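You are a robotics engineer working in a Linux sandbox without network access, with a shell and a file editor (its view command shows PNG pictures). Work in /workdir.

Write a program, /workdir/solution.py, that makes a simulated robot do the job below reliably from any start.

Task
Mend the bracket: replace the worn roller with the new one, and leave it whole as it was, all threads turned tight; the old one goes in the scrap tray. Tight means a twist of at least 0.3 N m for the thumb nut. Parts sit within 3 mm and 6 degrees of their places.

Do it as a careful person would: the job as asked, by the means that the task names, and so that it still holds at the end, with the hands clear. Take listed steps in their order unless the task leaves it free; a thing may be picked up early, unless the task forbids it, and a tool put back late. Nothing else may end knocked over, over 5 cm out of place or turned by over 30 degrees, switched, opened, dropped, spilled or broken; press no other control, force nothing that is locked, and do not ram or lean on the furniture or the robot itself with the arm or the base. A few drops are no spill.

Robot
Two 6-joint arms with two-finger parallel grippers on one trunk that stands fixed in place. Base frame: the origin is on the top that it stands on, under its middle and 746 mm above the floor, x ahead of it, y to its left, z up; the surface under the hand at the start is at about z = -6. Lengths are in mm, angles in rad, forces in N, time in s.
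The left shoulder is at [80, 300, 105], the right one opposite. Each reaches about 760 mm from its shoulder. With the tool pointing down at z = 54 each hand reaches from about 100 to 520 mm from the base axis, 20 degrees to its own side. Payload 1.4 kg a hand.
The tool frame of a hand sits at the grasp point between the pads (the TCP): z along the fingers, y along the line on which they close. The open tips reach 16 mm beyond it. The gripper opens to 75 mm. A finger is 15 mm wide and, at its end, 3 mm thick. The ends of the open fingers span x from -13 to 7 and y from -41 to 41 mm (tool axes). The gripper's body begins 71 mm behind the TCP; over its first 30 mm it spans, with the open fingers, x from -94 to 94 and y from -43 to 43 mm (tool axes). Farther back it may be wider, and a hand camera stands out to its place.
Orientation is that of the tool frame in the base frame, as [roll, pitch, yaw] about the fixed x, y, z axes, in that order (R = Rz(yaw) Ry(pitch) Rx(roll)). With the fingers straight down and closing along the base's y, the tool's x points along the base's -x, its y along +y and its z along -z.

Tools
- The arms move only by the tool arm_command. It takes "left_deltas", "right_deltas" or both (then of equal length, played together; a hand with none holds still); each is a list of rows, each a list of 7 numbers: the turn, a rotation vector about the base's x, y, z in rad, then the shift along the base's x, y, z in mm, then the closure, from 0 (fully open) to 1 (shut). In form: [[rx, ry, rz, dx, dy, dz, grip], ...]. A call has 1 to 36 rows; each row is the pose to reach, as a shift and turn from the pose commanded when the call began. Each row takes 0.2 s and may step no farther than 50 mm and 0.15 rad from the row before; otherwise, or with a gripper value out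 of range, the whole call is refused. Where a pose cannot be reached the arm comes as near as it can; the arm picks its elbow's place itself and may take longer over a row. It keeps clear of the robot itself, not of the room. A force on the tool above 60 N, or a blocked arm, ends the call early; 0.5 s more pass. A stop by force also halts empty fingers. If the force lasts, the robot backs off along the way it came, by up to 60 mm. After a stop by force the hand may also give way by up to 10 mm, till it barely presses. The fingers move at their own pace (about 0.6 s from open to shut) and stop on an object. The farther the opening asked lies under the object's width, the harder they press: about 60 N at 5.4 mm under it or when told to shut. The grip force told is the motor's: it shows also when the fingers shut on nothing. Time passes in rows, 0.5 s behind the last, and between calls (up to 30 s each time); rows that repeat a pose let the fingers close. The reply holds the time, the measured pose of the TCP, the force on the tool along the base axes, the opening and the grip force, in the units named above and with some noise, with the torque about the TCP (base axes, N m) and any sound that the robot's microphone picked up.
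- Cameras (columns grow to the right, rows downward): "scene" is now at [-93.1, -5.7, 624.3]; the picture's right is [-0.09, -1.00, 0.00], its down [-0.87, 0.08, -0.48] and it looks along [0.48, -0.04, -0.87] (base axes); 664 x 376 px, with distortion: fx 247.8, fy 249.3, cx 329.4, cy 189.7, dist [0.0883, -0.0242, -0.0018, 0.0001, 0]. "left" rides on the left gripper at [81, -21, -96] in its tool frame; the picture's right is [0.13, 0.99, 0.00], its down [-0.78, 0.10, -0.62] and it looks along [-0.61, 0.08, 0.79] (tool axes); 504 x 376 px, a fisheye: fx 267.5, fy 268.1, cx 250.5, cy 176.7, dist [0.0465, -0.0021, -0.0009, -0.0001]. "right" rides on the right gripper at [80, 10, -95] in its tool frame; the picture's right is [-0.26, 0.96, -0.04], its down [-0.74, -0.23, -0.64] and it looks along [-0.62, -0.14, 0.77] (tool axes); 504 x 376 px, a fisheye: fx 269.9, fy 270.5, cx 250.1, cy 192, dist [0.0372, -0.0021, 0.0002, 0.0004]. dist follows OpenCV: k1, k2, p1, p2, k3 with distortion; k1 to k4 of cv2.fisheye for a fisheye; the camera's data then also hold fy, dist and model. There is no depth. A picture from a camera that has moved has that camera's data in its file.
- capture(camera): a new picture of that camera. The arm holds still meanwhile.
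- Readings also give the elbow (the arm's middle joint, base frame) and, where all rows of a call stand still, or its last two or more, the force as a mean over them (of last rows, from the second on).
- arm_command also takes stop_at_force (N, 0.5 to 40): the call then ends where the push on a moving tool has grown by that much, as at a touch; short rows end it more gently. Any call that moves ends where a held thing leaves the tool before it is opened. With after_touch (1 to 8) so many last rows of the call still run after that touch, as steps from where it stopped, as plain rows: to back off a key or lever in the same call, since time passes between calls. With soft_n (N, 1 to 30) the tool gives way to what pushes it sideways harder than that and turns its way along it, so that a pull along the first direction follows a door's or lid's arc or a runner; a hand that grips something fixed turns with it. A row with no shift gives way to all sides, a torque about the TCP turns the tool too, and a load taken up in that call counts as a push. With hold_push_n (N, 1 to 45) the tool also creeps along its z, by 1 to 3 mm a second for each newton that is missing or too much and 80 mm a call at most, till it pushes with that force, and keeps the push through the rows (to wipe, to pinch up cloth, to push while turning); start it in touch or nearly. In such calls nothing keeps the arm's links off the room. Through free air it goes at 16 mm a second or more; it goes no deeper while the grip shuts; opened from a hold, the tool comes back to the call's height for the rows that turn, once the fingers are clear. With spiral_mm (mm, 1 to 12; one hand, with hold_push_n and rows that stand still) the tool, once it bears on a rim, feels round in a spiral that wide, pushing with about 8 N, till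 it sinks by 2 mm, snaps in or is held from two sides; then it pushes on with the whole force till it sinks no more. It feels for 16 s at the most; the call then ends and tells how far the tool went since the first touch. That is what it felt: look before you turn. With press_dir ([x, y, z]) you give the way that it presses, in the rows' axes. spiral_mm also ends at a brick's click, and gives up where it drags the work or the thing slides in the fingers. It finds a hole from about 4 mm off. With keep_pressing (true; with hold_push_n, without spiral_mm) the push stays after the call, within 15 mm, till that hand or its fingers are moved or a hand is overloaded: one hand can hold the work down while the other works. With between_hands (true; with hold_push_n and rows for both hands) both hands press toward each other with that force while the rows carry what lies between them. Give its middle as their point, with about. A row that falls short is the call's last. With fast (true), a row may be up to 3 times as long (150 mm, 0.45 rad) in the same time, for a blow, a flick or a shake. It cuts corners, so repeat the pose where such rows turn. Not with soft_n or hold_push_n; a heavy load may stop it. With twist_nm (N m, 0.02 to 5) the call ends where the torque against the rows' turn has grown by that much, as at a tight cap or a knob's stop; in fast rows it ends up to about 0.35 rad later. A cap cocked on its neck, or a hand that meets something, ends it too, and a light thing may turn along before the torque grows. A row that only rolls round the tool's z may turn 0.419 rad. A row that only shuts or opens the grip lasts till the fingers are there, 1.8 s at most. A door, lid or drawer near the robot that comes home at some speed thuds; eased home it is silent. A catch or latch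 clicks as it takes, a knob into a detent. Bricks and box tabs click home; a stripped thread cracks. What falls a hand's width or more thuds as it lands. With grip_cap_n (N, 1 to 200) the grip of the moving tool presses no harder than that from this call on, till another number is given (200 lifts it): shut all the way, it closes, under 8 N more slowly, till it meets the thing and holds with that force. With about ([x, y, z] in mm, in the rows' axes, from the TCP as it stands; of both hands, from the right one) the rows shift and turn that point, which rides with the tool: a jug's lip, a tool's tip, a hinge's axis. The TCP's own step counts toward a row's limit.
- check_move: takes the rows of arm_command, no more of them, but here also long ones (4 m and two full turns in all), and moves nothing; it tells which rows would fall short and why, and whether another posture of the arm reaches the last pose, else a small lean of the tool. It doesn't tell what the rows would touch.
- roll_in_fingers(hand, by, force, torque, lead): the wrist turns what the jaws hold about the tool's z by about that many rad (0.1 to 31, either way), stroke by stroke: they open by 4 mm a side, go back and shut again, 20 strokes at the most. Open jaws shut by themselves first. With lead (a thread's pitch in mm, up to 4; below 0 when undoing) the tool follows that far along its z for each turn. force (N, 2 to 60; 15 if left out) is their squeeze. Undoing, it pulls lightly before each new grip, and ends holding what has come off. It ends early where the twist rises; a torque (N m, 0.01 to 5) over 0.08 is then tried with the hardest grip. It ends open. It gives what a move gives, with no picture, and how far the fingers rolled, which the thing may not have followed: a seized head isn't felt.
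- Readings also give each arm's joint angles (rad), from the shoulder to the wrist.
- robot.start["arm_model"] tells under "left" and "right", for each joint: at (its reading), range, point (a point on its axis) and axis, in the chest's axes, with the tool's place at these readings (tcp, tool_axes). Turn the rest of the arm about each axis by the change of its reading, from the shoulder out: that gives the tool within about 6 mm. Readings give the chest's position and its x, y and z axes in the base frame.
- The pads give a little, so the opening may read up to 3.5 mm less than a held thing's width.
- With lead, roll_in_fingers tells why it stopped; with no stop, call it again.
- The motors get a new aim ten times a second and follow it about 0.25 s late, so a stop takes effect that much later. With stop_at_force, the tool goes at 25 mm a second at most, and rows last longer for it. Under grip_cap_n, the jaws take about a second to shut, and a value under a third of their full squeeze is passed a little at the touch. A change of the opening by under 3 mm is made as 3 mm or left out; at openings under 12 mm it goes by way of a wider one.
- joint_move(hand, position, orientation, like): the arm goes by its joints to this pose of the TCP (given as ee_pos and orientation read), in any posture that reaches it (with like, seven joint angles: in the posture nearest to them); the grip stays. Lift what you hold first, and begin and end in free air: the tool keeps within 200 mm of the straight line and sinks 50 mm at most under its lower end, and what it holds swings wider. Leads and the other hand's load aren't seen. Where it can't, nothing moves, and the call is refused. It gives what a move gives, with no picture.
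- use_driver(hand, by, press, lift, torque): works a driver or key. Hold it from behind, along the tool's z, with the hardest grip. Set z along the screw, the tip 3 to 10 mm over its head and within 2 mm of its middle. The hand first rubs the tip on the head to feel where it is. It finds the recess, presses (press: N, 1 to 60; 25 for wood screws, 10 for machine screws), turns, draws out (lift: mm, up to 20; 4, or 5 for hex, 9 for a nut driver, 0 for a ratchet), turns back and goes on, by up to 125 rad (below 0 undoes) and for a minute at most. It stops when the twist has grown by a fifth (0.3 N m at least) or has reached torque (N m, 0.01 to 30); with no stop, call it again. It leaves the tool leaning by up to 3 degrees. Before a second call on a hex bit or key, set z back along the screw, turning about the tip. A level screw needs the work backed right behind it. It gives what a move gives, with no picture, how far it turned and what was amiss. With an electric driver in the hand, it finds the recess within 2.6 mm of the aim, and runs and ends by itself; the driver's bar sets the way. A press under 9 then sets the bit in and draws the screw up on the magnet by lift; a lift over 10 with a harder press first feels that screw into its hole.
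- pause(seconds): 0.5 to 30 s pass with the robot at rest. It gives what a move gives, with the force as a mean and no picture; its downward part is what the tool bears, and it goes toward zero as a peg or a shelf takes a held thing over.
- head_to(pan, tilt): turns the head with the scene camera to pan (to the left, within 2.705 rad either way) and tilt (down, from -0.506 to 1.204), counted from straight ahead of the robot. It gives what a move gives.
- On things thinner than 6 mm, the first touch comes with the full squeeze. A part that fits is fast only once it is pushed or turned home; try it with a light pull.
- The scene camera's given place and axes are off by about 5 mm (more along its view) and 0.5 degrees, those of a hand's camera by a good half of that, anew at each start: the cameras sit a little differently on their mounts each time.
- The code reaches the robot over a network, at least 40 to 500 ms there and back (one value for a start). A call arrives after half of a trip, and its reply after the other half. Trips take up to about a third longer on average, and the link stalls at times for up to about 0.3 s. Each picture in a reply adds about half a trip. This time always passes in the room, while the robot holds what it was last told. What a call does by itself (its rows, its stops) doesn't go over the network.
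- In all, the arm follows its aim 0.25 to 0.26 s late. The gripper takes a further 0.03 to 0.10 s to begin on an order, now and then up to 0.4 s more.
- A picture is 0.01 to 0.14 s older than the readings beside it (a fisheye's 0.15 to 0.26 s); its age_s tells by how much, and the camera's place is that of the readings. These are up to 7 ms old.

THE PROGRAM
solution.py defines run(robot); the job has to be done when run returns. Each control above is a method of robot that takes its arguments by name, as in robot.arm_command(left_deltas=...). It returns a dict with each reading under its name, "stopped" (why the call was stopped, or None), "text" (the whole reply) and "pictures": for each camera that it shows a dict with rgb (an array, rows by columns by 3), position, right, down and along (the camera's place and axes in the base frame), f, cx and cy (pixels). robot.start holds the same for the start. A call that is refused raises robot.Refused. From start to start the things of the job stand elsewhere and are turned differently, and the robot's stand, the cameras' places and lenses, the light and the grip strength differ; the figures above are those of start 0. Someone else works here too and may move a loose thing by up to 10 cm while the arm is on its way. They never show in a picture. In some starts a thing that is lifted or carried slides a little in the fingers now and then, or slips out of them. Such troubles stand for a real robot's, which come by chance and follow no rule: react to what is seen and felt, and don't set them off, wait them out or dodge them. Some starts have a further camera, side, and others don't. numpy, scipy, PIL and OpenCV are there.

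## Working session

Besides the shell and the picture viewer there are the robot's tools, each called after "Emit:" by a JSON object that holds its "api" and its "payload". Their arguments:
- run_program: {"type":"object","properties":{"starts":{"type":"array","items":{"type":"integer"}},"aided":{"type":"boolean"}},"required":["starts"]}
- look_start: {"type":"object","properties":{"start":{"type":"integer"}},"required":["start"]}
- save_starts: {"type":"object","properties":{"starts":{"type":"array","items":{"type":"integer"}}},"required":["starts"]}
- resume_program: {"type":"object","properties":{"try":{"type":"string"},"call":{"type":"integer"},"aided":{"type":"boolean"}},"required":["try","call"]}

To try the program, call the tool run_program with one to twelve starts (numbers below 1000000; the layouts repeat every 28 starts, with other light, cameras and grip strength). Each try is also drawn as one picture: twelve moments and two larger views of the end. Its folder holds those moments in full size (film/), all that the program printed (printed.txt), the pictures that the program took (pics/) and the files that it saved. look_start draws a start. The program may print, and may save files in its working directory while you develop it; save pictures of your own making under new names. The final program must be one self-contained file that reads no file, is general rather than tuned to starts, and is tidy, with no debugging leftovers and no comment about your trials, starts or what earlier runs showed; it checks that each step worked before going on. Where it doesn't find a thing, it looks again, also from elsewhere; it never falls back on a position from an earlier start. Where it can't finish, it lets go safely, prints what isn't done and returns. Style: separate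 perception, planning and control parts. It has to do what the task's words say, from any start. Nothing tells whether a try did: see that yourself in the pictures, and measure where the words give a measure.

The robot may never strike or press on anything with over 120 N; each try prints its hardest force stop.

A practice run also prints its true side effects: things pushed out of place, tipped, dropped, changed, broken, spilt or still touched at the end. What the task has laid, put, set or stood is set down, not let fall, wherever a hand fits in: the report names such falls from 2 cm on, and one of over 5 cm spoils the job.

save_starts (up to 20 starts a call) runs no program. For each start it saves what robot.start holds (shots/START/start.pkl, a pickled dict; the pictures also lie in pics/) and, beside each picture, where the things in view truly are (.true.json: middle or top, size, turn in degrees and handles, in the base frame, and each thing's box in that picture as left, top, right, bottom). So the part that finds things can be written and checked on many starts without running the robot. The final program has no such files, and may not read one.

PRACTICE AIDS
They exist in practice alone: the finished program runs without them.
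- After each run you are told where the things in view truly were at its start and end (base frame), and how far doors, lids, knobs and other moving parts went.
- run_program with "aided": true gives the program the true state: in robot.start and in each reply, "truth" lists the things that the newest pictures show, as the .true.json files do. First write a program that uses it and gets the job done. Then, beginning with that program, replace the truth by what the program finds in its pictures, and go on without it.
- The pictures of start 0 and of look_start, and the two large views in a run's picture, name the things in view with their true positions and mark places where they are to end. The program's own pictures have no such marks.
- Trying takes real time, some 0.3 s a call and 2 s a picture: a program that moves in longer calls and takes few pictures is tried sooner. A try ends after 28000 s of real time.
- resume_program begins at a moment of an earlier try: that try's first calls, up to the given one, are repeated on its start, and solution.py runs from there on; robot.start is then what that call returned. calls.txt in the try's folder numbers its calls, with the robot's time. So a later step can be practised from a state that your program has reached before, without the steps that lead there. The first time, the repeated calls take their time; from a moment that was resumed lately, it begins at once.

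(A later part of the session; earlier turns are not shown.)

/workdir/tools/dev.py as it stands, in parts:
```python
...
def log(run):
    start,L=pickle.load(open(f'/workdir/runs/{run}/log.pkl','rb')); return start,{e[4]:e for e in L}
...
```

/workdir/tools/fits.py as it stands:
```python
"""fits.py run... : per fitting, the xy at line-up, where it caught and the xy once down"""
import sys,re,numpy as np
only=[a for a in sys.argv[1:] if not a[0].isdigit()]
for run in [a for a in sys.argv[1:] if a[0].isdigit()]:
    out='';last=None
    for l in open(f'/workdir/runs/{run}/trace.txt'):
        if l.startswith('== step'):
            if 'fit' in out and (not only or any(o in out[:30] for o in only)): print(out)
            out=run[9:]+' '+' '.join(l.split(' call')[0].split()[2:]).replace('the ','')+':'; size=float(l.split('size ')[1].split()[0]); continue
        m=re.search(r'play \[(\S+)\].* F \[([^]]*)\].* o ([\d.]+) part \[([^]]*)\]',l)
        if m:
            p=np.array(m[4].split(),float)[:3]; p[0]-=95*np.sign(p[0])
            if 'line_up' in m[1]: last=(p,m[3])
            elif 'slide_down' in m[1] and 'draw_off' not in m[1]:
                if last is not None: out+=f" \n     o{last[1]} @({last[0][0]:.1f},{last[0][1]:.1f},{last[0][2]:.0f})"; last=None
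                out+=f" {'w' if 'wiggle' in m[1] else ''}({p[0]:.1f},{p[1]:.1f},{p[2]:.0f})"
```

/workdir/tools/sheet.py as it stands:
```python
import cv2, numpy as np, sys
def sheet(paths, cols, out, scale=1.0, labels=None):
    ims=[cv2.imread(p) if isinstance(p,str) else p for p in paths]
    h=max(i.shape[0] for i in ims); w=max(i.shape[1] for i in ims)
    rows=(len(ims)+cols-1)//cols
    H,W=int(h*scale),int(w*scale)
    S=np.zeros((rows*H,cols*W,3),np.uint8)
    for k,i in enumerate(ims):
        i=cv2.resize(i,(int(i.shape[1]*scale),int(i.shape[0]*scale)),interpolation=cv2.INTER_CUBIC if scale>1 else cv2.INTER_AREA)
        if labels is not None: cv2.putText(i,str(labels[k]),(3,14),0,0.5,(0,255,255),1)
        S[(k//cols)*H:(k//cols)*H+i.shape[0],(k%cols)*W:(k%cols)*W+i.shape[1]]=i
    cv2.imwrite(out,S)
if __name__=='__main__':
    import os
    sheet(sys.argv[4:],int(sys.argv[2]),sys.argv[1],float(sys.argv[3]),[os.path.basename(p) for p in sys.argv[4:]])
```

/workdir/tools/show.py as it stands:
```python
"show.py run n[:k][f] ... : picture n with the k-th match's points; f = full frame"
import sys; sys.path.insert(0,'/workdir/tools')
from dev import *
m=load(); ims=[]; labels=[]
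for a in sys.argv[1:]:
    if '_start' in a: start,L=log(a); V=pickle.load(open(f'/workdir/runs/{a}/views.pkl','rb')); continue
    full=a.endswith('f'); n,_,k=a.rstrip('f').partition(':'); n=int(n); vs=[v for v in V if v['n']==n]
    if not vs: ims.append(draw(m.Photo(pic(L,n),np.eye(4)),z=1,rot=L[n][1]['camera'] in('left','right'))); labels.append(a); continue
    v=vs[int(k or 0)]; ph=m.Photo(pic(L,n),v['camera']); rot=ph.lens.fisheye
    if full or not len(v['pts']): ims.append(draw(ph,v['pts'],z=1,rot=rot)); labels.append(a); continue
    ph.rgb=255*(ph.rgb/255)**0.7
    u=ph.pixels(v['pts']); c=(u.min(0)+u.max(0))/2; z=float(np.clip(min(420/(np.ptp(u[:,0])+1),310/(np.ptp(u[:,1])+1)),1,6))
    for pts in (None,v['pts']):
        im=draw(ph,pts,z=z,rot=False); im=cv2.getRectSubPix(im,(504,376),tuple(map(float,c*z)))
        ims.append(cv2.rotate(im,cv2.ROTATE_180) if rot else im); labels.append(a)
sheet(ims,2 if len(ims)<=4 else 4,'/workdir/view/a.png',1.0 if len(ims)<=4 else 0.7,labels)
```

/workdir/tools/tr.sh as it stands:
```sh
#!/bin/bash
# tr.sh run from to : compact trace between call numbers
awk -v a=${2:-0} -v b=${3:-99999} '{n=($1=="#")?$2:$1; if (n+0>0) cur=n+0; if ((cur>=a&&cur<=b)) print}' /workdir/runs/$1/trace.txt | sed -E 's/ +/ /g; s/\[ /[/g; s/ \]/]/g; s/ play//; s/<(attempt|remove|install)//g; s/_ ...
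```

Emit:
{"api": "run_program", "payload": {"starts": [104,98,105,32,33,34,35,36,38,39,40,43]}}

```text
start 104: the program ran to its end; ended at 1664 s after 834 calls; force stops 0; side effects: none; picture: runs/020_start104/film.png
truly, at the start (base frame, mm): bracket plate middle [416.0, -154.0, 50.0], turned -109.0 degrees; new roller middle [493.0, -460.0, 10.0], turned 112.0 degrees; roller middle [388.0, -237.0, 33.0], turned -109.0 degrees; axle brace middle [416.0, -154.0, 72.0], turned -109.0 degrees; idler arm middle [432.0, -108.0, 89.0], turned -109.0 degrees; damping bush middle [444.0, -70.0, 85.0], turned -109.0 degrees; damping bush middle [388.0, -237.0, 85.0], turned -109.0 degrees; retaining ring middle [444.0, -70.0, 48.0], turned -109.0 degrees; retaining ring middle [388.0, -237.0, 48.0], turned -109.0 degrees; thumb nut middle [444.0, -70.0, 98.0], turned -109.0 degrees; thumb nut middle [388.0, -237.0, 100.0], turned 154.0 degrees; worn roller middle [444.0, -70.0, 33.0], turned -109.0 degrees; scrap top [519.0, 198.0, 3.0], turned -82.0 degrees; scrap tray middle [519.0, 198.0, 14.0], turned -82.0 degrees; leaflet middle [679.0, -181.0, 136.0], turned -90.0 degrees
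truly, at the end (base frame, mm): bracket plate middle [416.0, -154.0, 50.0], turned -108.0 degrees; new roller middle [444.0, -70.0, 33.0], turned 163.0 degrees; roller middle [388.0, -238.0, 33.0], turned -108.0 degrees; axle brace middle [416.0, -154.0, 72.0], turned -108.0 degrees; idler arm middle [431.0, -108.0, 89.0], turned -108.0 degrees; damping bush middle [283.0, -368.0, 3.0], turned -174.0 degrees; damping bush middle [388.0, -238.0, 85.0], turned -106.0 degrees; retaining ring middle [444.0, -69.0, 48.0], turned -173.0 degrees; retaining ring middle [388.0, -238.0, 48.0], turned -108.0 degrees; thumb nut middle [320.0, -319.0, 8.0], turned -88.0 degrees; thumb nut middle [344.0, -368.0, 8.0], turned -124.0 degrees; worn roller middle [523.0, 202.0, 15.0], turned 50.0 degrees; scrap top [519.0, 198.0, 3.0], turned -82.0 degrees; scrap tray middle [519.0, 198.0, 14.0], turned -82.0 degrees
While trying to fit the bush: the bush isn't on its seat
While trying to fit the bush: the bush caught on its post
While trying to fit the bush: the bush caught on its post
While trying to fit the bush: the bush caught on its post
While trying to fit the bush: the bush caught on its post
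While trying to fit the bush: the bush caught on its post
Not done: fit the bush; fit the bush; fit the thumb nut; fit the thumb nut; take the hands clear
['== step 17 take the hands clear call 832 t 1658.5 size 0.932']
real 2545 cpu 59

start 98: the program ran to its end; ended at 1945 s after 1179 calls; force stops 0; side effects: none; picture: runs/020_start98/film.png
truly, at the start (base frame, mm): bracket plate middle [419.0, -121.0, 43.0], turned -51.0 degrees; new roller middle [299.0, -294.0, 4.0], turned 73.0 degrees; roller middle [474.0, -190.0, 26.0], turned -51.0 degrees; nylon spacer middle [364.0, -52.0, 51.0], turned -51.0 degrees; nylon spacer middle [474.0, -190.0, 51.0], turned -51.0 degrees; axle brace middle [419.0, -121.0, 65.0], turned -51.0 degrees; idler arm middle [389.0, -84.0, 82.0], turned -51.0 degrees; damping bush middle [364.0, -52.0, 77.0], turned -51.0 degrees; damping bush middle [474.0, -190.0, 78.0], turned -51.0 degrees; retaining ring middle [364.0, -52.0, 41.0], turned -51.0 degrees; retaining ring middle [474.0, -190.0, 41.0], turned -51.0 degrees; thumb nut middle [364.0, -52.0, 91.0], turned -51.0 degrees; thumb nut middle [474.0, -190.0, 93.0], turned 116.0 degrees; worn roller middle [364.0, -52.0, 26.0], turned -51.0 degrees; scrap top [277.0, 208.0, -3.0], turned -72.0 degrees; scrap tray middle [277.0, 208.0, 6.0], turned -72.0 degrees
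truly, at the end (base frame, mm): bracket plate middle [420.0, -123.0, 43.0], turned -52.0 degrees; new roller middle [366.0, -54.0, 26.0], turned 108.0 degrees; roller middle [475.0, -192.0, 26.0], turned -52.0 degrees; nylon spacer middle [366.0, -55.0, 51.0], turned -66.0 degrees; nylon spacer middle [475.0, -192.0, 51.0], turned -52.0 degrees; axle brace middle [420.0, -123.0, 65.0], turned -52.0 degrees; idler arm middle [391.0, -86.0, 82.0], turned -52.0 degrees; damping bush middle [366.0, -55.0, 77.0], turned -37.0 degrees; damping bush middle [474.0, -192.0, 78.0], turned -40.0 degrees; retaining ring middle [366.0, -54.0, 41.0], turned 72.0 degrees; retaining ring middle [475.0, -192.0, 41.0], turned -52.0 degrees; thumb nut middle [366.0, -54.0, 91.0], turned -93.0 degrees; thumb nut middle [475.0, -192.0, 91.0], turned -160.0 degrees; worn roller middle [282.0, 208.0, 8.0], turned 44.0 degrees; scrap top [277.0, 208.0, -3.0], turned -72.0 degrees; scrap tray middle [277.0, 208.0, 6.0], turned -72.0 degrees
While trying to take off the thumb nut: the hands would be in each other's way
While trying to fit the thumb nut: the hands would be in each other's way
The roller is replaced and both thumb nuts are tight.
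['== step 18 take the hands clear call 1178 t 1940.4 size 0.92']
real 3099 cpu 100

start 105: the program ran to its end; ended at 1278 s after 871 calls; force stops 0; side effects: none; picture: runs/020_start105/film.png
truly, at the start (base frame, mm): bracket plate middle [375.0, -153.0, 49.0], turned -121.0 degrees; new roller middle [144.0, -389.0, 8.0], turned 128.0 degrees; roller middle [329.0, -230.0, 31.0], turned -121.0 degrees; axle brace middle [375.0, -153.0, 71.0], turned -121.0 degrees; idler arm middle [400.0, -111.0, 88.0], turned -121.0 degrees; damping bush middle [420.0, -76.0, 83.0], turned -121.0 degrees; damping bush middle [329.0, -230.0, 84.0], turned -121.0 degrees; retaining ring middle [420.0, -76.0, 47.0], turned -121.0 degrees; retaining ring middle [329.0, -230.0, 47.0], turned -121.0 degrees; thumb nut middle [420.0, -76.0, 97.0], turned -121.0 degrees; thumb nut middle [329.0, -230.0, 99.0], turned 6.0 degrees; worn roller middle [420.0, -76.0, 31.0], turned -121.0 degrees; scrap top [497.0, 273.0, 1.0], turned -84.0 degrees; scrap tray middle [497.0, 273.0, 11.0], turned -84.0 degrees; leaflet middle [641.0, -82.0, 129.0], turned -101.0 degrees; drum belt box middle [538.0, -596.0, 26.0], turned -142.0 degrees
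truly, at the end (base frame, mm): bracket plate middle [376.0, -154.0, 49.0], turned -121.0 degrees; new roller middle [422.0, -77.0, 31.0], turned 98.0 degrees; roller middle [330.0, -230.0, 31.0], turned -121.0 degrees; nylon spacer middle [79.0, -532.0, 3.0], turned 131.0 degrees; nylon spacer middle [331.0, -230.0, 56.0], turned -121.0 degrees; axle brace middle [183.0, -509.0, 6.0], turned 149.0 degrees; idler arm middle [299.0, -468.0, 13.0], turned -155.0 degrees; damping bush middle [339.0, -400.0, 1.0], turned -175.0 degrees; damping bush middle [291.0, -400.0, 1.0], turned -159.0 degrees; retaining ring middle [422.0, -77.0, 47.0], turned -45.0 degrees; retaining ring middle [330.0, -230.0, 47.0], turned -121.0 degrees; thumb nut middle [305.0, -329.0, 7.0], turned -98.0 degrees; thumb nut middle [255.0, -304.0, 7.0], turned -94.0 degrees; worn roller middle [513.0, 271.0, 12.0], turned -40.0 degrees; scrap top [497.0, 273.0, 1.0], turned -84.0 degrees; scrap tray middle [497.0, 273.0, 11.0], turned -84.0 degrees
While trying to fit the spacer: the spacer is out of reach
While trying to fit the spacer: the fingers missed the spacer
While trying to fit the spacer: the fingers missed the spacer
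While trying to fit the spacer: the fingers missed the spacer
While trying to fit the spacer: the spacer is out of reach
While trying to fit the spacer: the fingers missed the spacer
Not done: fit the spacer; fit the axle brace; fit the idler arm; fit the bush; fit the bush; fit the thumb nut; fit the thumb nut; take the hands clear
['== step 14 take the hands clear call 869 t 1271.2 size 0.943']
real 1592 cpu 86

start 32: the program ran to its end; ended at 1796 s after 1429 calls; force stops 0; side effects: none; picture: runs/020_start32/film.png
truly, at the start (base frame, mm): bracket plate middle [274.0, -145.0, 51.0], turned -50.0 degrees; new roller middle [273.0, -332.0, 10.0], turned 176.0 degrees; roller middle [332.0, -214.0, 33.0], turned -50.0 degrees; axle brace middle [274.0, -145.0, 73.0], turned -50.0 degrees; idler arm middle [242.0, -107.0, 90.0], turned -50.0 degrees; damping bush middle [332.0, -214.0, 86.0], turned -50.0 degrees; retaining ring middle [216.0, -75.0, 49.0], turned -50.0 degrees; retaining ring middle [332.0, -214.0, 49.0], turned -50.0 degrees; thumb nut middle [216.0, -75.0, 99.0], turned -50.0 degrees; thumb nut middle [332.0, -214.0, 100.0], turned -50.0 degrees; worn roller middle [216.0, -75.0, 33.0], turned -50.0 degrees; scrap top [452.0, 222.0, 3.0], turned -96.0 degrees; scrap tray middle [452.0, 222.0, 13.0], turned -96.0 degrees; leaflet middle [634.0, -85.0, 128.0], turned -90.0 degrees
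truly, at the end (base frame, mm): bracket plate middle [274.0, -145.0, 51.0], turned -50.0 degrees; new roller middle [217.0, -75.0, 33.0], turned -147.0 degrees; roller middle [332.0, -214.0, 33.0], turned -50.0 degrees; nylon spacer middle [216.0, -76.0, 58.0], turned -51.0 degrees; nylon spacer middle [332.0, -214.0, 58.0], turned -50.0 degrees; axle brace middle [273.0, -144.0, 73.0], turned -50.0 degrees; idler arm middle [242.0, -106.0, 90.0], turned -50.0 degrees; damping bush middle [190.0, -49.0, 24.0], turned -132.0 degrees; damping bush middle [331.0, -214.0, 86.0], turned -61.0 degrees; retaining ring middle [216.0, -76.0, 49.0], turned 87.0 degrees; retaining ring middle [332.0, -214.0, 49.0], turned -50.0 degrees; thumb nut middle [216.0, -76.0, 99.0], turned -18.0 degrees; thumb nut middle [332.0, -214.0, 100.0], turned -2.0 degrees; worn roller middle [459.0, 223.0, 14.0], turned 41.0 degrees; scrap top [452.0, 222.0, 3.0], turned -96.0 degrees; scrap tray middle [452.0, 222.0, 13.0], turned -96.0 degrees
The roller is replaced and both thumb nuts are tight.
['== step 18 take the hands clear call 1428 t 1792.2 size 0.94']
real 2931 cpu 133

start 33: the program ran to its end; ended at 1756 s after 1170 calls; force stops 0; side effects: none; picture: runs/020_start33/film.png
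truly, at the start (base frame, mm): bracket plate middle [421.0, -146.0, 48.0], turned -46.0 degrees; new roller middle [481.0, -370.0, 7.0], turned -109.0 degrees; roller middle [485.0, -213.0, 30.0], turned -46.0 degrees; nylon spacer middle [357.0, -79.0, 56.0], turned -46.0 degrees; nylon spacer middle [485.0, -213.0, 56.0], turned -46.0 degrees; axle brace middle [421.0, -146.0, 71.0], turned -46.0 degrees; idler arm middle [386.0, -110.0, 89.0], turned -46.0 degrees; damping bush middle [357.0, -79.0, 84.0], turned -46.0 degrees; damping bush middle [485.0, -213.0, 84.0], turned -46.0 degrees; retaining ring middle [357.0, -79.0, 46.0], turned -46.0 degrees; retaining ring middle [485.0, -213.0, 46.0], turned -46.0 degrees; thumb nut middle [357.0, -79.0, 98.0], turned -46.0 degrees; thumb nut middle [485.0, -213.0, 98.0], turned -46.0 degrees; worn roller middle [357.0, -79.0, 30.0], turned -46.0 degrees; scrap top [448.0, 337.0, -1.0], turned -78.0 degrees; scrap tray middle [448.0, 337.0, 9.0], turned -78.0 degrees
truly, at the end (base frame, mm): bracket plate middle [426.0, -145.0, 48.0], turned -48.0 degrees; new roller middle [365.0, -76.0, 30.0], turned -63.0 degrees; roller middle [487.0, -213.0, 30.0], turned -48.0 degrees; nylon spacer middle [365.0, -76.0, 56.0], turned -48.0 degrees; axle brace middle [426.0, -144.0, 71.0], turned -48.0 degrees; idler arm middle [392.0, -107.0, 89.0], turned -48.0 degrees; damping bush middle [364.0, -76.0, 84.0], turned -47.0 degrees; damping bush middle [488.0, -213.0, 84.0], turned -50.0 degrees; retaining ring middle [364.0, -76.0, 46.0], turned -46.0 degrees; retaining ring middle [487.0, -213.0, 46.0], turned -48.0 degrees; thumb nut middle [364.0, -76.0, 98.0], turned -120.0 degrees; thumb nut middle [487.0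, -213.0, 98.0], turned -25.0 degrees; worn roller middle [451.0, 339.0, 11.0], turned 73.0 degrees; scrap top [448.0, 337.0, -1.0], turned -78.0 degrees; scrap tray middle [448.0, 337.0, 9.0], turned -78.0 degrees
While trying to take off the idler arm: the idler arm slipped out of the fingers
While trying to fit the bush: the bush isn't on its seat
The roller is replaced and both thumb nuts are tight.
['== step 18 take the hands clear call 1169 t 1751.5 size 0.97']
real 2919 cpu 82

start 34: the program ran to its end; ended at 2026 s after 1378 calls; force stops 0; side effects: none; picture: runs/020_start34/film.png
truly, at the start (base frame, mm): bracket plate middle [249.0, -76.0, 49.0], turned -46.0 degrees; new roller middle [287.0, -438.0, 8.0], turned 76.0 degrees; roller middle [312.0, -142.0, 31.0], turned -46.0 degrees; nylon spacer middle [312.0, -142.0, 57.0], turned -46.0 degrees; axle brace middle [249.0, -76.0, 72.0], turned -46.0 degrees; idler arm middle [215.0, -40.0, 89.0], turned -46.0 degrees; damping bush middle [186.0, -10.0, 85.0], turned -46.0 degrees; damping bush middle [312.0, -142.0, 85.0], turned -46.0 degrees; retaining ring middle [186.0, -10.0, 47.0], turned -46.0 degrees; retaining ring middle [312.0, -142.0, 47.0], turned -46.0 degrees; thumb nut middle [186.0, -10.0, 100.0], turned -48.0 degrees; thumb nut middle [312.0, -142.0, 100.0], turned 49.0 degrees; worn roller middle [186.0, -10.0, 31.0], turned -46.0 degrees; scrap top [392.0, 272.0, 0.0], turned -82.0 degrees; scrap tray middle [392.0, 272.0, 10.0], turned -82.0 degrees; leaflet middle [649.0, -234.0, 132.0], turned -81.0 degrees
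truly, at the end (base frame, mm): bracket plate middle [250.0, -76.0, 49.0], turned -46.0 degrees; new roller middle [187.0, -10.0, 31.0], turned 174.0 degrees; roller middle [312.0, -143.0, 31.0], turned -46.0 degrees; nylon spacer middle [187.0, -10.0, 57.0], turned -63.0 degrees; nylon spacer middle [313.0, -142.0, 57.0], turned -46.0 degrees; axle brace middle [249.0, -76.0, 72.0], turned -46.0 degrees; idler arm middle [216.0, -39.0, 89.0], turned -46.0 degrees; damping bush middle [186.0, -10.0, 85.0], turned -79.0 degrees; damping bush middle [313.0, -142.0, 85.0], turned -60.0 degrees; retaining ring middle [187.0, -10.0, 47.0], turned -75.0 degrees; retaining ring middle [313.0, -142.0, 47.0], turned -46.0 degrees; thumb nut middle [187.0, -10.0, 99.0], turned -66.0 degrees; thumb nut middle [313.0, -142.0, 99.0], turned -10.0 degrees; worn roller middle [392.0, 273.0, 12.0], turned 44.0 degrees; scrap top [392.0, 272.0, 0.0], turned -82.0 degrees; scrap tray middle [392.0, 272.0, 10.0], turned -82.0 degrees
While trying to fit the axle brace: the axle brace slipped out of the fingers
The roller is replaced and both thumb nuts are tight.
['== step 18 take the hands clear call 1377 t 2020.2 size 0.96']
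real 3287 cpu 116

start 35: the program ran to its end; ended at 1507 s after 966 calls; force stops 0; side effects: none; picture: runs/020_start35/film.png
truly, at the start (base frame, mm): bracket plate middle [361.0, -207.0, 49.0], turned -103.0 degrees; new roller middle [277.0, -486.0, 8.0], turned 16.0 degrees; roller middle [340.0, -296.0, 31.0], turned -103.0 degrees; axle brace middle [361.0, -207.0, 71.0], turned -103.0 degrees; idler arm middle [372.0, -159.0, 89.0], turned -103.0 degrees; damping bush middle [381.0, -119.0, 84.0], turned -103.0 degrees; retaining ring middle [381.0, -118.0, 47.0], turned -103.0 degrees; retaining ring middle [340.0, -296.0, 47.0], turned -103.0 degrees; thumb nut middle [381.0, -118.0, 99.0], turned 122.0 degrees; thumb nut middle [340.0, -296.0, 98.0], turned -103.0 degrees; worn roller middle [381.0, -118.0, 31.0], turned -103.0 degrees; scrap top [493.0, 143.0, 0.0], turned -102.0 degrees; scrap tray middle [493.0, 143.0, 11.0], turned -102.0 degrees; leaflet middle [642.0, -199.0, 122.0], turned -93.0 degrees
truly, at the end (base frame, mm): bracket plate middle [361.0, -208.0, 49.0], turned -103.0 degrees; new roller middle [381.0, -119.0, 31.0], turned 85.0 degrees; roller middle [341.0, -296.0, 31.0], turned -103.0 degrees; nylon spacer middle [381.0, -118.0, 56.0], turned 178.0 degrees; nylon spacer middle [341.0, -296.0, 56.0], turned -103.0 degrees; axle brace middle [361.0, -208.0, 71.0], turned -103.0 degrees; idler arm middle [372.0, -160.0, 89.0], turned -103.0 degrees; damping bush middle [281.0, -434.0, 1.0], turned -142.0 degrees; damping bush middle [340.0, -297.0, 84.0], turned -150.0 degrees; retaining ring middle [381.0, -119.0, 47.0], turned -57.0 degrees; retaining ring middle [341.0, -296.0,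 47.0], turned -103.0 degrees; thumb nut middle [328.0, -397.0, 6.0], turned 63.0 degrees; thumb nut middle [271.0, -385.0, 6.0], turned -179.0 degrees; worn roller middle [498.0, 144.0, 12.0], turned 42.0 degrees; scrap top [493.0, 143.0, 0.0], turned -102.0 degrees; scrap tray middle [493.0, 143.0, 11.0], turned -102.0 degrees
While trying to take off the axle brace: the axle brace slipped out of the fingers
While trying to put the worn roller in the scrap tray: the worn roller slipped out of the fingers
While trying to fit the bush: the bush isn't on its seat
While trying to fit the bush: the bush can't be found
While trying to fit the bush: the bush can't be found
While trying to fit the bush: the bush slipped out of the fingers
While trying to fit the bush: the bush caught on its post
While trying to fit the bush: the bush caught on its post
Not done: fit the bush; fit the bush; fit the thumb nut; fit the thumb nut; take the hands clear
['== step 17 take the hands clear call 964 t 1501.5 size 0.956']
real 1952 cpu 103

start 36: the program ran to its end; ended at 1340 s after 937 calls; force stops 0; side effects: none; picture: runs/020_start36/film.png
truly, at the start (base frame, mm): bracket plate middle [389.0, -139.0, 45.0], turned -93.0 degrees; new roller middle [463.0, -453.0, 5.0], turned 162.0 degrees; roller middle [384.0, -227.0, 27.0], turned -93.0 degrees; axle brace middle [389.0, -139.0, 67.0], turned -93.0 degrees; idler arm middle [391.0, -90.0, 83.0], turned -93.0 degrees; damping bush middle [393.0, -50.0, 79.0], turned -93.0 degrees; damping bush middle [384.0, -227.0, 79.0], turned -93.0 degrees; retaining ring middle [393.0, -50.0, 43.0], turned -93.0 degrees; retaining ring middle [384.0, -227.0, 43.0], turned -93.0 degrees; thumb nut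 middle [393.0, -50.0, 94.0], turned 0.0 degrees; thumb nut middle [384.0, -227.0, 94.0], turned -146.0 degrees; worn roller middle [393.0, -50.0, 27.0], turned -93.0 degrees; scrap top [502.0, 270.0, -2.0], turned -79.0 degrees; scrap tray middle [502.0, 270.0, 9.0], turned -79.0 degrees; leaflet middle [642.0, -49.0, 127.0], turned -99.0 degrees; drum belt box middle [677.0, -576.0, 24.0], turned -122.0 degrees
truly, at the end (base frame, mm): bracket plate middle [389.0, -139.0, 45.0], turned -93.0 degrees; new roller middle [394.0, -50.0, 27.0], turned -140.0 degrees; roller middle [385.0, -227.0, 27.0], turned -93.0 degrees; nylon spacer middle [393.0, -50.0, 52.0], turned -77.0 degrees; axle brace middle [389.0, -140.0, 67.0], turned -93.0 degrees; idler arm middle [392.0, -91.0, 83.0], turned -93.0 degrees; damping bush middle [276.0, -317.0, -2.0], turned -133.0 degrees; damping bush middle [300.0, -365.0, -2.0], turned -128.0 degrees; retaining ring middle [394.0, -51.0, 43.0], turned 14.0 degrees; retaining ring middle [385.0, -227.0, 43.0], turned -93.0 degrees; thumb nut middle [324.0, -317.0, 3.0], turned -116.0 degrees; thumb nut middle [348.0, -366.0, 3.0], turned -81.0 degrees; worn roller middle [506.0, 274.0, 9.0], turned 70.0 degrees; scrap top [502.0, 270.0, -2.0], turned -79.0 degrees; scrap tray middle [502.0, 270.0, 9.0], turned -79.0 degrees
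While trying to take off the thumb nut: the hands would be in each other's way
While trying to take off the bush: the fingers missed the bush
While trying to take off the bush: the fingers missed the bush
While trying to take off the bush: the fingers missed the bush
While trying to fit the bush: the fingers missed the bush
While trying to fit the bush: the fingers missed the bush
While trying to fit the bush: the fingers missed the bush
While trying to fit the bush: the fingers missed the bush
While trying to fit the bush: the fingers missed the bush
While trying to fit the bush: the fingers missed the bush
Not done: fit the bush; fit the bush; fit the thumb nut; fit the thumb nut; take the hands clear
['== step 17 take the hands clear call 935 t 1334.9 size 0.929']
real 1665 cpu 86

start 38: the program ran to its end; ended at 1627 s after 1068 calls; force stops 0; side effects: none; picture: runs/020_start38/film.png
truly, at the start (base frame, mm): bracket plate middle [427.0, -210.0, 50.0], turned -76.0 degrees; new roller middle [251.0, -198.0, 10.0], turned 155.0 degrees; roller middle [447.0, -296.0, 33.0], turned -76.0 degrees; nylon spacer middle [406.0, -125.0, 57.0], turned -76.0 degrees; nylon spacer middle [447.0, -296.0, 57.0], turned -76.0 degrees; axle brace middle [427.0, -210.0, 72.0], turned -76.0 degrees; idler arm middle [416.0, -164.0, 88.0], turned -76.0 degrees; damping bush middle [406.0, -125.0, 84.0], turned -76.0 degrees; damping bush middle [447.0, -296.0, 84.0], turned -76.0 degrees; retaining ring middle [406.0, -125.0, 48.0], turned -76.0 degrees; retaining ring middle [447.0, -296.0, 48.0], turned -76.0 degrees; thumb nut middle [406.0, -125.0, 99.0], turned 20.0 degrees; thumb nut middle [447.0, -296.0, 98.0], turned -76.0 degrees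; worn roller middle [406.0, -125.0, 33.0], turned -76.0 degrees; scrap top [459.0, 283.0, 3.0], turned -108.0 degrees; scrap tray middle [459.0, 283.0, 13.0], turned -108.0 degrees
truly, at the end (base frame, mm): bracket plate middle [428.0, -211.0, 50.0], turned -76.0 degrees; new roller middle [407.0, -126.0, 33.0], turned 154.0 degrees; roller middle [448.0, -296.0, 33.0], turned -76.0 degrees; nylon spacer middle [407.0, -125.0, 57.0], turned -52.0 degrees; nylon spacer middle [448.0, -296.0, 57.0], turned -77.0 degrees; axle brace middle [428.0, -211.0, 72.0], turned -76.0 degrees; idler arm middle [416.0, -164.0, 88.0], turned -77.0 degrees; damping bush middle [404.0, -138.0, 90.0], turned -65.0 degrees; damping bush middle [449.0, -296.0, 84.0], turned -107.0 degrees; retaining ring middle [407.0, -125.0, 48.0], turned 26.0 degrees; retaining ring middle [448.0, -296.0, 48.0], turned -76.0 degrees; thumb nut middle [332.0, -295.0, 8.0], turned -65.0 degrees; thumb nut middle [345.0, -354.0, 8.0], turned -167.0 degrees; worn roller middle [466.0, 285.0, 14.0], turned 48.0 degrees; scrap top [459.0, 283.0, 3.0], turned -108.0 degrees; scrap tray middle [459.0, 283.0, 13.0], turned -108.0 degrees
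While trying to take off the thumb nut: the hands would be in each other's way
While trying to fit the bush: the bush isn't on its seat
While trying to fit the bush: the bush isn't on its seat
While trying to fit the bush: the bush can't be found
While trying to fit the bush: the bush can't be found
While trying to fit the bush: the bush can't be found
While trying to fit the bush: the bush can't be found
While trying to fit the bush: the bush can't be found
Not done: fit the bush; fit the thumb nut; fit the thumb nut; take the hands clear
['== step 18 take the hands clear call 1067 t 1622.4 size 0.92']
real 2059 cpu 138

start 39: the program ran to its end; ended at 1292 s after 1036 calls; force stops 0; side effects: dr bush0 is still touched; picture: runs/020_start39/film.png
truly, at the start (base frame, mm): bracket plate middle [381.0, -95.0, 50.0], turned -69.0 degrees; new roller middle [253.0, -230.0, 9.0], turned -78.0 degrees; roller middle [414.0, -181.0, 32.0], turned -69.0 degrees; nylon spacer middle [414.0, -181.0, 58.0], turned -69.0 degrees; axle brace middle [381.0, -95.0, 73.0], turned -69.0 degrees; idler arm middle [362.0, -48.0, 90.0], turned -69.0 degrees; damping bush middle [414.0, -181.0, 86.0], turned -69.0 degrees; retaining ring middle [347.0, -9.0, 48.0], turned -69.0 degrees; retaining ring middle [414.0, -181.0, 48.0], turned -69.0 degrees; thumb nut middle [347.0, -9.0, 100.0], turned 91.0 degrees; thumb nut middle [414.0, -181.0, 100.0], turned -69.0 degrees; worn roller middle [347.0, -9.0, 32.0], turned -69.0 degrees; scrap top [413.0, 247.0, 1.0], turned -89.0 degrees; scrap tray middle [413.0, 247.0, 11.0], turned -89.0 degrees; leaflet middle [688.0, -18.0, 128.0], turned -79.0 degrees
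truly, at the end (base frame, mm): bracket plate middle [376.0, -95.0, 50.0], turned -63.0 degrees; new roller middle [335.0, -13.0, 32.0], turned -51.0 degrees; roller middle [418.0, -177.0, 32.0], turned -63.0 degrees; axle brace middle [377.0, -95.0, 73.0], turned -63.0 degrees; idler arm middle [355.0, -50.0, 90.0], turned -63.0 degrees; damping bush middle [313.0, -32.0, 130.0], turned -110.0 degrees; damping bush middle [418.0, -177.0, 86.0], turned -93.0 degrees; retaining ring middle [335.0, -13.0, 48.0], turned -12.0 degrees; retaining ring middle [418.0, -177.0, 48.0], turned -63.0 degrees; thumb nut middle [354.0, -284.0, 7.0], turned -9.0 degrees; thumb nut middle [302.0, -309.0, 7.0], turned 22.0 degrees; worn roller middle [418.0, 248.0, 13.0], turned 36.0 degrees; scrap top [413.0, 247.0, 1.0], turned -89.0 degrees; scrap tray middle [413.0, 247.0, 11.0], turned -89.0 degrees; leaflet middle [688.0, -18.0, 128.0], turned -79.0 degrees
t: out of reach
While trying to lay down what is held: the right arm was cut short: out of reach
While trying to lay down what is held: the right arm was cut short: out of reach
While trying to lay down what is held: the right arm was cut short: out of reach
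While trying to lay down what is held: the right arm was cut short: out of reach
While trying to lay down what is held: the right arm was cut short: out of reach
While trying to take the hands clear: the right arm was cut short: out of reach
While trying to take the hands clear: the right arm was cut short: out of reach
While trying to take the hands clear: the right arm was cut short: out of reach
While trying to take the hands clear: the right arm was cut short: out of reach
While trying to take the hands clear: the right arm was cut short: out of reach
While trying to take the hands clear: the right arm was cut short: out of reach
['== step 18 take the hands clear call 1030 t 1286.4 size 0.97']
real 1925 cpu 80

start 40: the program ran to its end; ended at 1569 s after 1033 calls; force stops 0; side effects: none; picture: runs/020_start40/film.png
truly, at the start (base frame, mm): bracket plate middle [330.0, -195.0, 47.0], turned -71.0 degrees; new roller middle [348.0, -445.0, 6.0], turned -167.0 degrees; roller middle [359.0, -281.0, 29.0], turned -71.0 degrees; axle brace middle [330.0, -195.0, 70.0], turned -71.0 degrees; idler arm middle [314.0, -147.0, 87.0], turned -71.0 degrees; damping bush middle [300.0, -108.0, 83.0], turned -71.0 degrees; damping bush middle [359.0, -281.0, 83.0], turned -71.0 degrees; retaining ring middle [300.0, -108.0, 45.0], turned -71.0 degrees; retaining ring middle [359.0, -281.0, 45.0], turned -71.0 degrees; thumb nut middle [300.0, -108.0, 98.0], turned 15.0 degrees; thumb nut middle [359.0, -281.0, 98.0], turned 167.0 degrees; worn roller middle [300.0, -108.0, 29.0], turned -71.0 degrees; scrap top [476.0, 155.0, -1.0], turned -111.0 degrees; scrap tray middle [476.0, 155.0, 9.0], turned -111.0 degrees; leaflet middle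 [635.0, -314.0, 127.0], turned -104.0 degrees
truly, at the end (base frame, mm): bracket plate middle [331.0, -196.0, 47.0], turned -71.0 degrees; new roller middle [302.0, -110.0, 29.0], turned -102.0 degrees; roller middle [361.0, -283.0, 29.0], turned -71.0 degrees; nylon spacer middle [302.0, -110.0, 55.0], turned -72.0 degrees; nylon spacer middle [360.0, -283.0, 55.0], turned -70.0 degrees; axle brace middle [331.0, -196.0, 70.0], turned -71.0 degrees; idler arm middle [316.0, -149.0, 87.0], turned -71.0 degrees; damping bush middle [228.0, -386.0, -1.0], turned -166.0 degrees; damping bush middle [362.0, -282.0, 83.0], turned -122.0 degrees; retaining ring middle [302.0, -110.0, 45.0], turned -54.0 degrees; retaining ring middle [361.0, -283.0, 45.0], turned -71.0 degrees; thumb nut middle [253.0, -316.0, 4.0], turned -98.0 degrees; thumb nut middle [277.0, -363.0, 4.0], turned -98.0 degrees; worn roller middle [495.0, 149.0, 10.0], turned 4.0 degrees; scrap top [476.0, 155.0, -1.0], turned -111.0 degrees; scrap tray middle [476.0, 155.0, 9.0], turned -111.0 degrees
While trying to fit the bush: the bush isn't on its seat
While trying to fit the bush: the bush can't be found
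While trying to fit the bush: the bush can't be found
While trying to fit the bush: the bush can't be found
While trying to fit the bush: the bush can't be found
While trying to fit the bush: the bush can't be found
Not done: fit the bush; fit the bush; fit the thumb nut; fit the thumb nut; take the hands clear
['== step 17 take the hands clear call 1032 t 1564.0 size 0.96']
real 1924 cpu 118

start 43: the program ran to its end; ended at 215 s after 257 calls; force stops 0; side effects: none; picture: runs/020_start43/film.png
truly, at the start (base frame, mm): bracket plate middle [249.0, -73.0, 46.0], turned -145.0 degrees; new roller middle [323.0, -541.0, 6.0], turned -78.0 degrees; roller middle [175.0, -124.0, 29.0], turned -145.0 degrees; axle brace middle [249.0, -73.0, 69.0], turned -145.0 degrees; idler arm middle [289.0, -45.0, 86.0], turned -145.0 degrees; damping bush middle [322.0, -22.0, 81.0], turned -145.0 degrees; retaining ring middle [322.0, -22.0, 44.0], turned -145.0 degrees; retaining ring middle [175.0, -124.0, 44.0], turned -145.0 degrees; thumb nut middle [322.0, -22.0, 97.0], turned 71.0 degrees; thumb nut middle [175.0, -124.0, 95.0], turned -145.0 degrees; worn roller middle [322.0, -22.0, 29.0], turned -145.0 degrees; scrap top [392.0, 258.0, -1.0], turned -76.0 degrees; scrap tray middle [392.0, 258.0, 9.0], turned -76.0 degrees; leaflet middle [596.0, -214.0, 125.0], turned -83.0 degrees; drum belt box middle [728.0, -522.0, 38.0], turned -48.0 degrees
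truly, at the end (base frame, mm): bracket plate middle [245.0, -60.0, 46.0], turned -151.0 degrees; new roller middle [323.0, -541.0, 6.0], turned -78.0 degrees; roller middle [167.0, -103.0, 29.0], turned -151.0 degrees; nylon spacer middle [167.0, -103.0, 54.0], turned -151.0 degrees; axle brace middle [245.0, -60.0, 69.0], turned -151.0 degrees; idler arm middle [288.0, -36.0, 86.0], turned -151.0 degrees; damping bush middle [323.0, -17.0, 81.0], turned -151.0 degrees; damping bush middle [167.0, -103.0, 81.0], turned -151.0 degrees; retaining ring middle [323.0, -17.0, 44.0], turned -151.0 degrees; retaining ring middle [167.0, -103.0, 44.0], turned -151.0 degrees; thumb nut middle [323.0, -17.0, 97.0], turned 65.0 degrees; thumb nut middle [167.0, -103.0, 95.0], turned -151.0 degrees; worn roller middle [323.0, -17.0, 29.0], turned -151.0 degrees; scrap top [392.0, 258.0, -1.0], turned -76.0 degrees; scrap tray middle [392.0, 258.0, 9.0], turned -76.0 degrees; leaflet middle [596.0, -214.0, 125.0], turned -83.0 degrees
g is in the left hand's way
While trying to take off the thumb nut: something is in the left hand's way
While trying to take off the thumb nut: something is in the left hand's way
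While trying to take off the thumb nut: something is in the left hand's way
Not done: take off the thumb nut; take off the thumb nut; take off the bush; take off the bush; take off the idler arm; take off the axle brace; take off the spacer; take off the retaining ring; put t
While trying to take the hands clear: something is in the left hand's way
While trying to take the hands clear: something is in the left hand's way
While trying to take the hands clear: something is in the left hand's way
While trying to take the hands clear: something is in the left hand's way
While trying to take the hands clear: something is in the left hand's way
While trying to take the hands clear: something is in the left hand's way
['== step 3 take the hands clear call 233 t 180.6 size 0.9409 ']
real 278 cpu 52
```

```bash
cd /workdir && python tools/fits.py $(ls runs | grep 020_) | grep -A1 "fit bush" | grep -v "^--" | cut -c1-330 | paste - - | sed 's/  */ /g'; python - <<'E'
import sys; sys.path.insert(0,'/workdir/tools')
from dev import *
for r in ('020_start104','020_start36','020_start32'):
    s,L=log(r); k=0
    for n,e in L.items():
        if e[1].get('grip_cap_n')==5 and k<7: k+=1; print(r[9:],n,round(e[2]['time']-[L[i][2]['time'] for i in range(n-1,0,-1) if 'time' in L[i][2]][0],1),e[2]['right_opening'],e[2]['right_grip_force'],end=' | ')
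    print()
E
```

```text
104 14 fit bush: 	 o19.8 @(-0.4,0.5,113) (-0.1,1.0,108) (-0.2,0.7,105) (-0.4,-0.5,91) (0.0,-0.3,86) (0.2,0.1,86) (0.6,0.0,86) 
32 14 fit bush: 	 o19.8 @(-0.2,-0.4,112) (0.4,1.1,109) (0.8,1.3,109) w(0.4,1.3,109) w(0.2,0.1,105) (0.0,0.5,94) (0.2,0.4,88) (0.5,0.2,87) (0.3,0.1,87)
32 15 fit bush: 	 o19.4 @(0.1,-0.3,112) (-0.2,0.1,109) (0.0,0.2,106) (0.0,0.2,92) (0.2,0.6,88) (0.1,0.4,86) (0.4,0.8,87)
33 14 fit bush: 	 o20.2 @(0.3,0.4,113) (0.1,-0.3,108) (-0.5,-0.3,108) w(-0.1,-1.1,101) (0.2,-0.9,90) (0.7,-0.7,86) (0.6,-1.6,85) (-0.1,-1.4,86) (0.3,-0.2,87) (-0.3,-0.4,87) (-0.9,-0.1,87)
33 15 fit bush: 	 o20.9 @(-0.2,-0.3,112) (-0.2,-0.2,107) (0.6,0.1,104) (0.1,-0.4,91) (-0.1,-0.8,88) (0.2,-0.9,88) (0.2,-0.9,88)
34 14 fit bush: 	 o20.0 @(-0.1,0.1,112) (0.5,0.9,108) (0.3,1.0,108) w(-0.3,0.4,103) (0.2,0.3,92) (0.0,0.3,86) (-0.2,0.4,86) (-0.1,0.5,86)
34 15 fit bush: 	 o19.0 @(-0.1,0.0,111) (-0.6,1.1,109) (-0.4,1.3,108) w(-0.8,0.5,108) w(0.1,-0.5,103) (0.4,-0.1,91) (0.8,0.1,86) (-0.3,-0.5,86) (-0.1,-0.4,86)
35 14 fit bush: 	 o18.2 @(0.2,-0.6,112) (0.2,0.0,109) (-0.3,0.5,106) w(-0.1,0.3,103) (-0.2,-0.1,91) (0.9,0.2,87) (0.2,0.3,86) (0.3,0.1,86) 
36 14 fit bush:	38 9 fit new roller: 
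38 14 fit bush: 	 o16.8 @(-0.2,-0.2,112) (-0.3,0.4,108) (-0.6,0.5,103) (-0.1,-0.3,90) (1.0,0.3,88) (-0.3,0.1,86) (1.0,-0.1,86) (0.3,0.3,87) (-0.4,0.5,86) (0.5,0.1,86)
38 15 fit bush: 	 o18.6 @(-0.4,-0.8,111) (-0.4,0.2,107) (-0.2,0.2,107) w(0.1,-0.6,107) w(1.7,1.2,106) (2.7,1.7,106) (3.4,0.6,101) (2.9,0.5,100) w(4.4,-0.1,99) w(4.2,-0.9,98) w(7.1,-6.2,85) (7.3,-5.4,86)
39 14 fit bush: 	 o18.9 @(0.2,-0.4,111) (0.1,-0.4,107) (0.5,-0.4,103) (0.3,-0.3,91) (0.1,-0.8,87) (-0.3,-1.1,86) (-0.2,-0.7,86)
39 15 fit bush: 	 o18.9 @(-3.0,6.6,112) (-3.0,5.4,109) (-2.3,4.4,108) w(-2.1,5.7,109) w(-2.7,6.3,108) w(0.8,4.9,108)
40 14 fit bush: 	 o19.6 @(0.7,-0.6,112) (0.4,-0.8,106) (-0.1,-0.3,104) (0.5,-0.4,94) (-0.2,-0.1,89) (0.1,-0.1,88) (0.3,-0.2,88)
98 14 fit bush: 	 o19.7 @(0.7,0.1,113) (-0.3,0.4,108) (-0.6,-0.7,108) w(0.5,0.6,103) (-0.4,1.2,92) (0.2,1.0,86) (0.3,0.8,86) (-0.3,1.2,86)
98 15 fit bush: 	 o18.5 @(-0.1,0.4,115) (0.5,0.0,110) (-0.5,0.6,107) w(-1.6,1.1,104) (-0.7,1.1,91) (-1.2,0.9,86) (-0.8,1.1,85) (-0.5,0.8,85)
104 698 2.4 19.8 4.5 | 104 699 1.1 19.8 4.0 | 104 728 2.2 19.4 6.4 | 104 729 1.1 19.4 7.2 | 
36 836 2.4 15.2 6.9 | 36 837 1.0 15.2 5.5 | 36 855 2.2 15.2 9.1 | 36 856 1.1 14.6 7.5 | 36 857 1.0 14.6 7.4 | 36 876 2.4 16.1 3.9 | 36 877 1.1 16.1 3.8 | 
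32 1128 2.1 19.8 8.7 | 32 1129 0.8 19.8 8.8 | 32 1157 1.8 19.6 9.5 | 32 1158 0.9 19.4 8.1 | 
```

```bash
cd /workdir && W=150 tools/tr.sh 020_start104 698 775 | grep -v "match \[fit<spot\]\|bracket\]" | head -64; python tools/show.py 020_start104 715:1 730:1  2>&1 | tail -1
```

```text
 698 [shut<grip<pick_up] r tips [263.1 -63.5 2.1] F [-0.5 0.3 1.2] Tz 0.02 o 19.8
 699 [shut<grip<pick_up] r tips [263.1 -63.5 2.1] F [0.4 0.1 -0.2] Tz -0.02 o 19.8
 700 [move<pick_up<fetch] r tips [263.3 -65.4 21.5] F [-0.1 -0.2 -0.5] Tz -0.04 o 19.8 part [263.3 -65.5 18.2]
 701 [travel<hover<line_up] r tips [95.3 -0.4 127.7] F [0.9 0.1 0.3] Tz 0.0 o 19.8 part [95.3 -0.4 124.5]
 702 match [gauge<line_up] n=20 q=0.85 [-0.1 -0. 0.1 0. -0.8 0.]
 702 gauge True r tips [95. -0.2 128.2] F [0.9 0.1 0.3] Tz 0.0 o 19.8 part [95. -0.3 125.1]
 703 [move<line_up<put_on_post] r tips [95.2 -0.4 117.5] F [0.2 0.6 0.8] Tz 0.01 o 19.8 part [95.2 -0.5 114.3]
 704 match [gauge<line_up] n=20 q=1.00 [-0.3 0.1 0.4 0. -1.5 0.]
 704 gauge True r tips [94.9 -0.3 117.8] F [0.2 0.6 0.8] Tz 0.01 o 19.8 part [95. -0.7 114.9]
 705 [move<line_up<put_on_post] r tips [95.3 -1.1 113.8] F [-0.9 -1.1 -0.4] Tz -0.01 o 19.8 part [95.4 -1.6 111.]
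 706 [settle<line_up<put_on_post] r tips [94.5 0.1 113.3] F [-1.6 -0.9 -0.5] Tz -0.02 o 19.8 part [94.6 -0.4 110.4]
 707 [settle<line_up<put_on_post] r tips [94.5 0.9 115.8] F [-0.1 0.5 0.4] Tz 0.02 o 19.8 part [94.6 0.5 112.9]
 708 [move<push_to<slide_down] r tips [94.8 1.5 111.2] F [0.7 0.5 1.1] Tz 0.01 o 19.8 part [94.9 1. 108.3]
 709 [push_to<slide_down<put_on_post] r tips [94.7 1.1 107.6] F [0.1 0.6 -0.8] Tz 0.0 o 19.8 part [94.8 0.7 104.8]
 710 [move<push_to<slide_down] r tips [94.4 -0.1 93.7] F [-1.6 -0.4 -1.6] Tz 0.05 o 19.8 part [94.6 -0.5 90.8]
 711 [move<push_to<slide_down] r tips [94.9 0.2 89.1] F [0.7 0. 1.2] Tz -0.03 o 19.8 part [95. -0.3 86.2]
 712 [push_to<slide_down<put_on_post] r tips [95.1 0.6 88.6] F [1.3 -0.1 3.7] Tz 0.01 o 19.8 part [95.2 0.1 85.7]
 713 [move<slide_down<put_on_post] r tips [95.5 0.5 89.] F [0.4 -0.8 1.] Tz -0.06 o 19.8 part [95.6 0. 86.1]
 714 [open<let_go<release] r tips [95.3 0.1 88.4] F [1.2 -0.3 0.5] Tz -0.02 o 35.0
 715 [move<travel<hover] r tips [96.5 0.4 140.1] F [-1.8 -0.2 -1.1] Tz -0.02 o 35.0
 716 [travel<hover<look_at_post] r tips [95.4 0.8 139.7] F [-0.9 -0.6 0.5] Tz -0.05 o 74.9
 717 match [height_over_seat<look_at_post] n=20 q=0.54 [0. -0. -0.7 0. 0. -0.]
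While trying to fit the bush: the bush isn't on its seat
 718 [travel<hover<look_at_post] r tips [95. 0.6 139.7] F [0.1 -0.7 -0.1] Tz 0.02 o 74.9
 719 match [height_over_seat<look_at_post] n=37 q=0.37 [-0.2 -0.1 -0.4 -0. -0. -0.]
 720 spot bush True [283. -320.5 -0.]
 722 [travel<pick_up<fetch] r tips [216.7 -84.4 80.6] F [0. 0.5 -0.6] Tz 0.01 o 74.9
 723 spot bush True [276.4 -319.2 -0.2]
 724 [move<pick_up<fetch] r tips [218.8 -91.9 17.6] F [1.5 0. 0.8] Tz 0.0 o 50.9
 725 spot bush True [276.8 -318.4 -0.4]
 726 [move<pick_up<fetch] r tips [218. -92.2 17.3] F [-1.1 -0.2 0.] Tz 0.02 o 36.1
 727 [move<pick_up<fetch] r tips [216.3 -91.6 4.] F [-0.4 -0.8 0.3] Tz 0.01 o 36.1
 728 [shut<grip<pick_up] r tips [216.5 -91.8 3.] F [0.5 0.1 0.6] Tz 0.0 o 19.4
 729 [shut<grip<pick_up] r tips [216.5 -91.8 3.] F [-0.3 -0.9 0.5] Tz 0.0 o 19.4
 730 [move<pick_up<fetch] r tips [216.9 -92.8 22.5] F [-0.7 0.3 -0.9] Tz -0.02 o 19.4 part [216.9 -92.7 19.]
 731 [travel<hover<line_up] r tips [95.9 -0.9 127.] F [0. 0.5 -0.7] Tz 0.02 o 19.4 part [95.8 -0.8 123.5]
 732 match [gauge<line_up] n=20 q=0.90 [1. -0. -1. 0. -1.5 0.]
 732 gauge True r tips [97.1 -0.4 127.3] F [0. 0.5 -0.7] Tz 0.02 o 19.4 part [96.7 0.1 123.6]
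 733 [move<line_up<put_on_post] r tips [96.1 -1.1 118.7] F [-3.1 -0.6 -0.9] Tz -0.02 o 19.4 part [95.7 -0.7 115.]
 734 match [gauge<line_up] n=20 q=0.98 [0.4 -0.1 -0.6 0. -1.5 0.]
 734 gauge True r tips [95.3 -0.9 118.9] F [-3.1 -0.6 -0.9] Tz -0.02 o 19.4 part [95. -0.6 115.3]
 735 [move<line_up<put_on_post] r tips [95.3 -1.2 115.7] F [-1. 0.2 0.1] Tz 0.02 o 19.4 part [95.1 -0.9 112.1]
 736 [move<push_to<slide_down] r tips [95.6 -0.6 111.7] F [0.1 1.1 -0.4] Tz -0.03 o 19.4 part [95.3 -0.3 108.]
 737 [push_to<slide_down<put_on_post] r tips [94.9 0.1 109.1] F [-1. -0.2 0.5] Tz -0.01 o 19.4 part [94.6 0.4 105.4]
 738 [move<push_to<slide_down] r tips [95.2 -0.7 99.] F [1.8 -0.4 5.4] Tz 0.0 o 19.8 part [94.9 -0.4 95.4]
 739 [move<push_to<slide_down] r tips [95.4 -0.8 98.7] F [2.4 0.6 7.] Tz 0.02 o 20.1 part [95.1 -0.5 95.]
 740 [push_to<slide_down<put_on_post] r tips [95.3 -0.7 98.4] F [0.9 0.4 7.2] Tz 0.03 o 19.8 part [95. -0.3 94.7]
 741 [wiggle<push_to<slide_down] r tips [95. -0.7 98.4] F [1.9 -0.2 7.1] Tz 0.01 o 19.8 part [94.6 -0.4 94.7]
 742 [wiggle<push_to<slide_down] r tips [95.2 -0.7 98.2] F [0.5 0. 5.9] Tz 0.02 o 19.8 part [94.9 -0.3 94.5]
 743 [wiggle<push_to<slide_down] r tips [95.6 -1. 98.] F [1.3 0. 7.2] Tz 0.03 o 19.8 part [95.3 -0.6 94.4]
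 744 [wiggle<push_to<slide_down] r tips [95. -1.3 97.7] F [1.7 -1. 7.7] Tz 0.04 o 19.8 part [94.7 -1. 94.1]
 745 [wiggle<push_to<slide_down] r tips [95.2 -0.6 97.5] F [0.8 0.9 6.7] Tz -0.02 o 19.8 part [94.9 -0.2 93.8]
 746 [move<draw_off<slide_down] r tips [95.5 -0.1 112.2] F [-2.5 -0.7 -1.1] Tz -0.02 o 19.8 part [95.2 0.2 108.5]
 747 [move<draw_off<slide_down] r tips [95.7 -0.1 127.3] F [-0.3 0.6 -0.8] Tz -0.03 o 19.8 part [95.4 0.2 123.7]
While trying to fit the bush: the bush caught on its post
 748 [travel<hover<line_up] r tips [95.3 0.1 125.3] F [0. -0.2 0.8] Tz 0.0 o 19.8 part [95. 0.4 121.6]
 749 match [gauge<line_up] n=19 q=0.95 [0.3 -0. 0.7 -0. 0.2 -0.]
 749 gauge True r tips [94.7 -0. 125.8] F [0. -0.2 0.8] Tz 0.0 o 19.8 part [94.2 0.8 122.6]
 750 [move<line_up<put_on_post] r tips [95. -0.1 115.7] F [1.7 -0.1 0.8] Tz -0.02 o 19.8 part [94.5 0.7 112.5]
 751 match [gauge<line_up] n=18 q=1.00 [-0.6 0.1 0.7 -0. -0.1 0.]
 751 gauge True r tips [95. -0.6 116.1] F [1.7 -0.1 0.8] Tz -0.02 o 19.8 part [94.7 0. 113.2]
 752 [move<line_up<put_on_post] r tips [95. -0.6 113.3] F [0.8 0. 0.2] Tz 0.0 o 19.8 part [94.6 0. 110.4]
 753 [settle<line_up<put_on_post] r tips [94.9 -0.7 113.7] F [0. 0.9 0.2] Tz 0.01 o 19.8 part [94.6 -0.1 110.8]
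 754 [settle<line_up<put_on_post] r tips [95.5 -0.6 115.1] F [-1.3 -0.1 -0.6] Tz 0.01 o 19.8 part [95.2 0. 112.2]
IndexError: list index out of range
```

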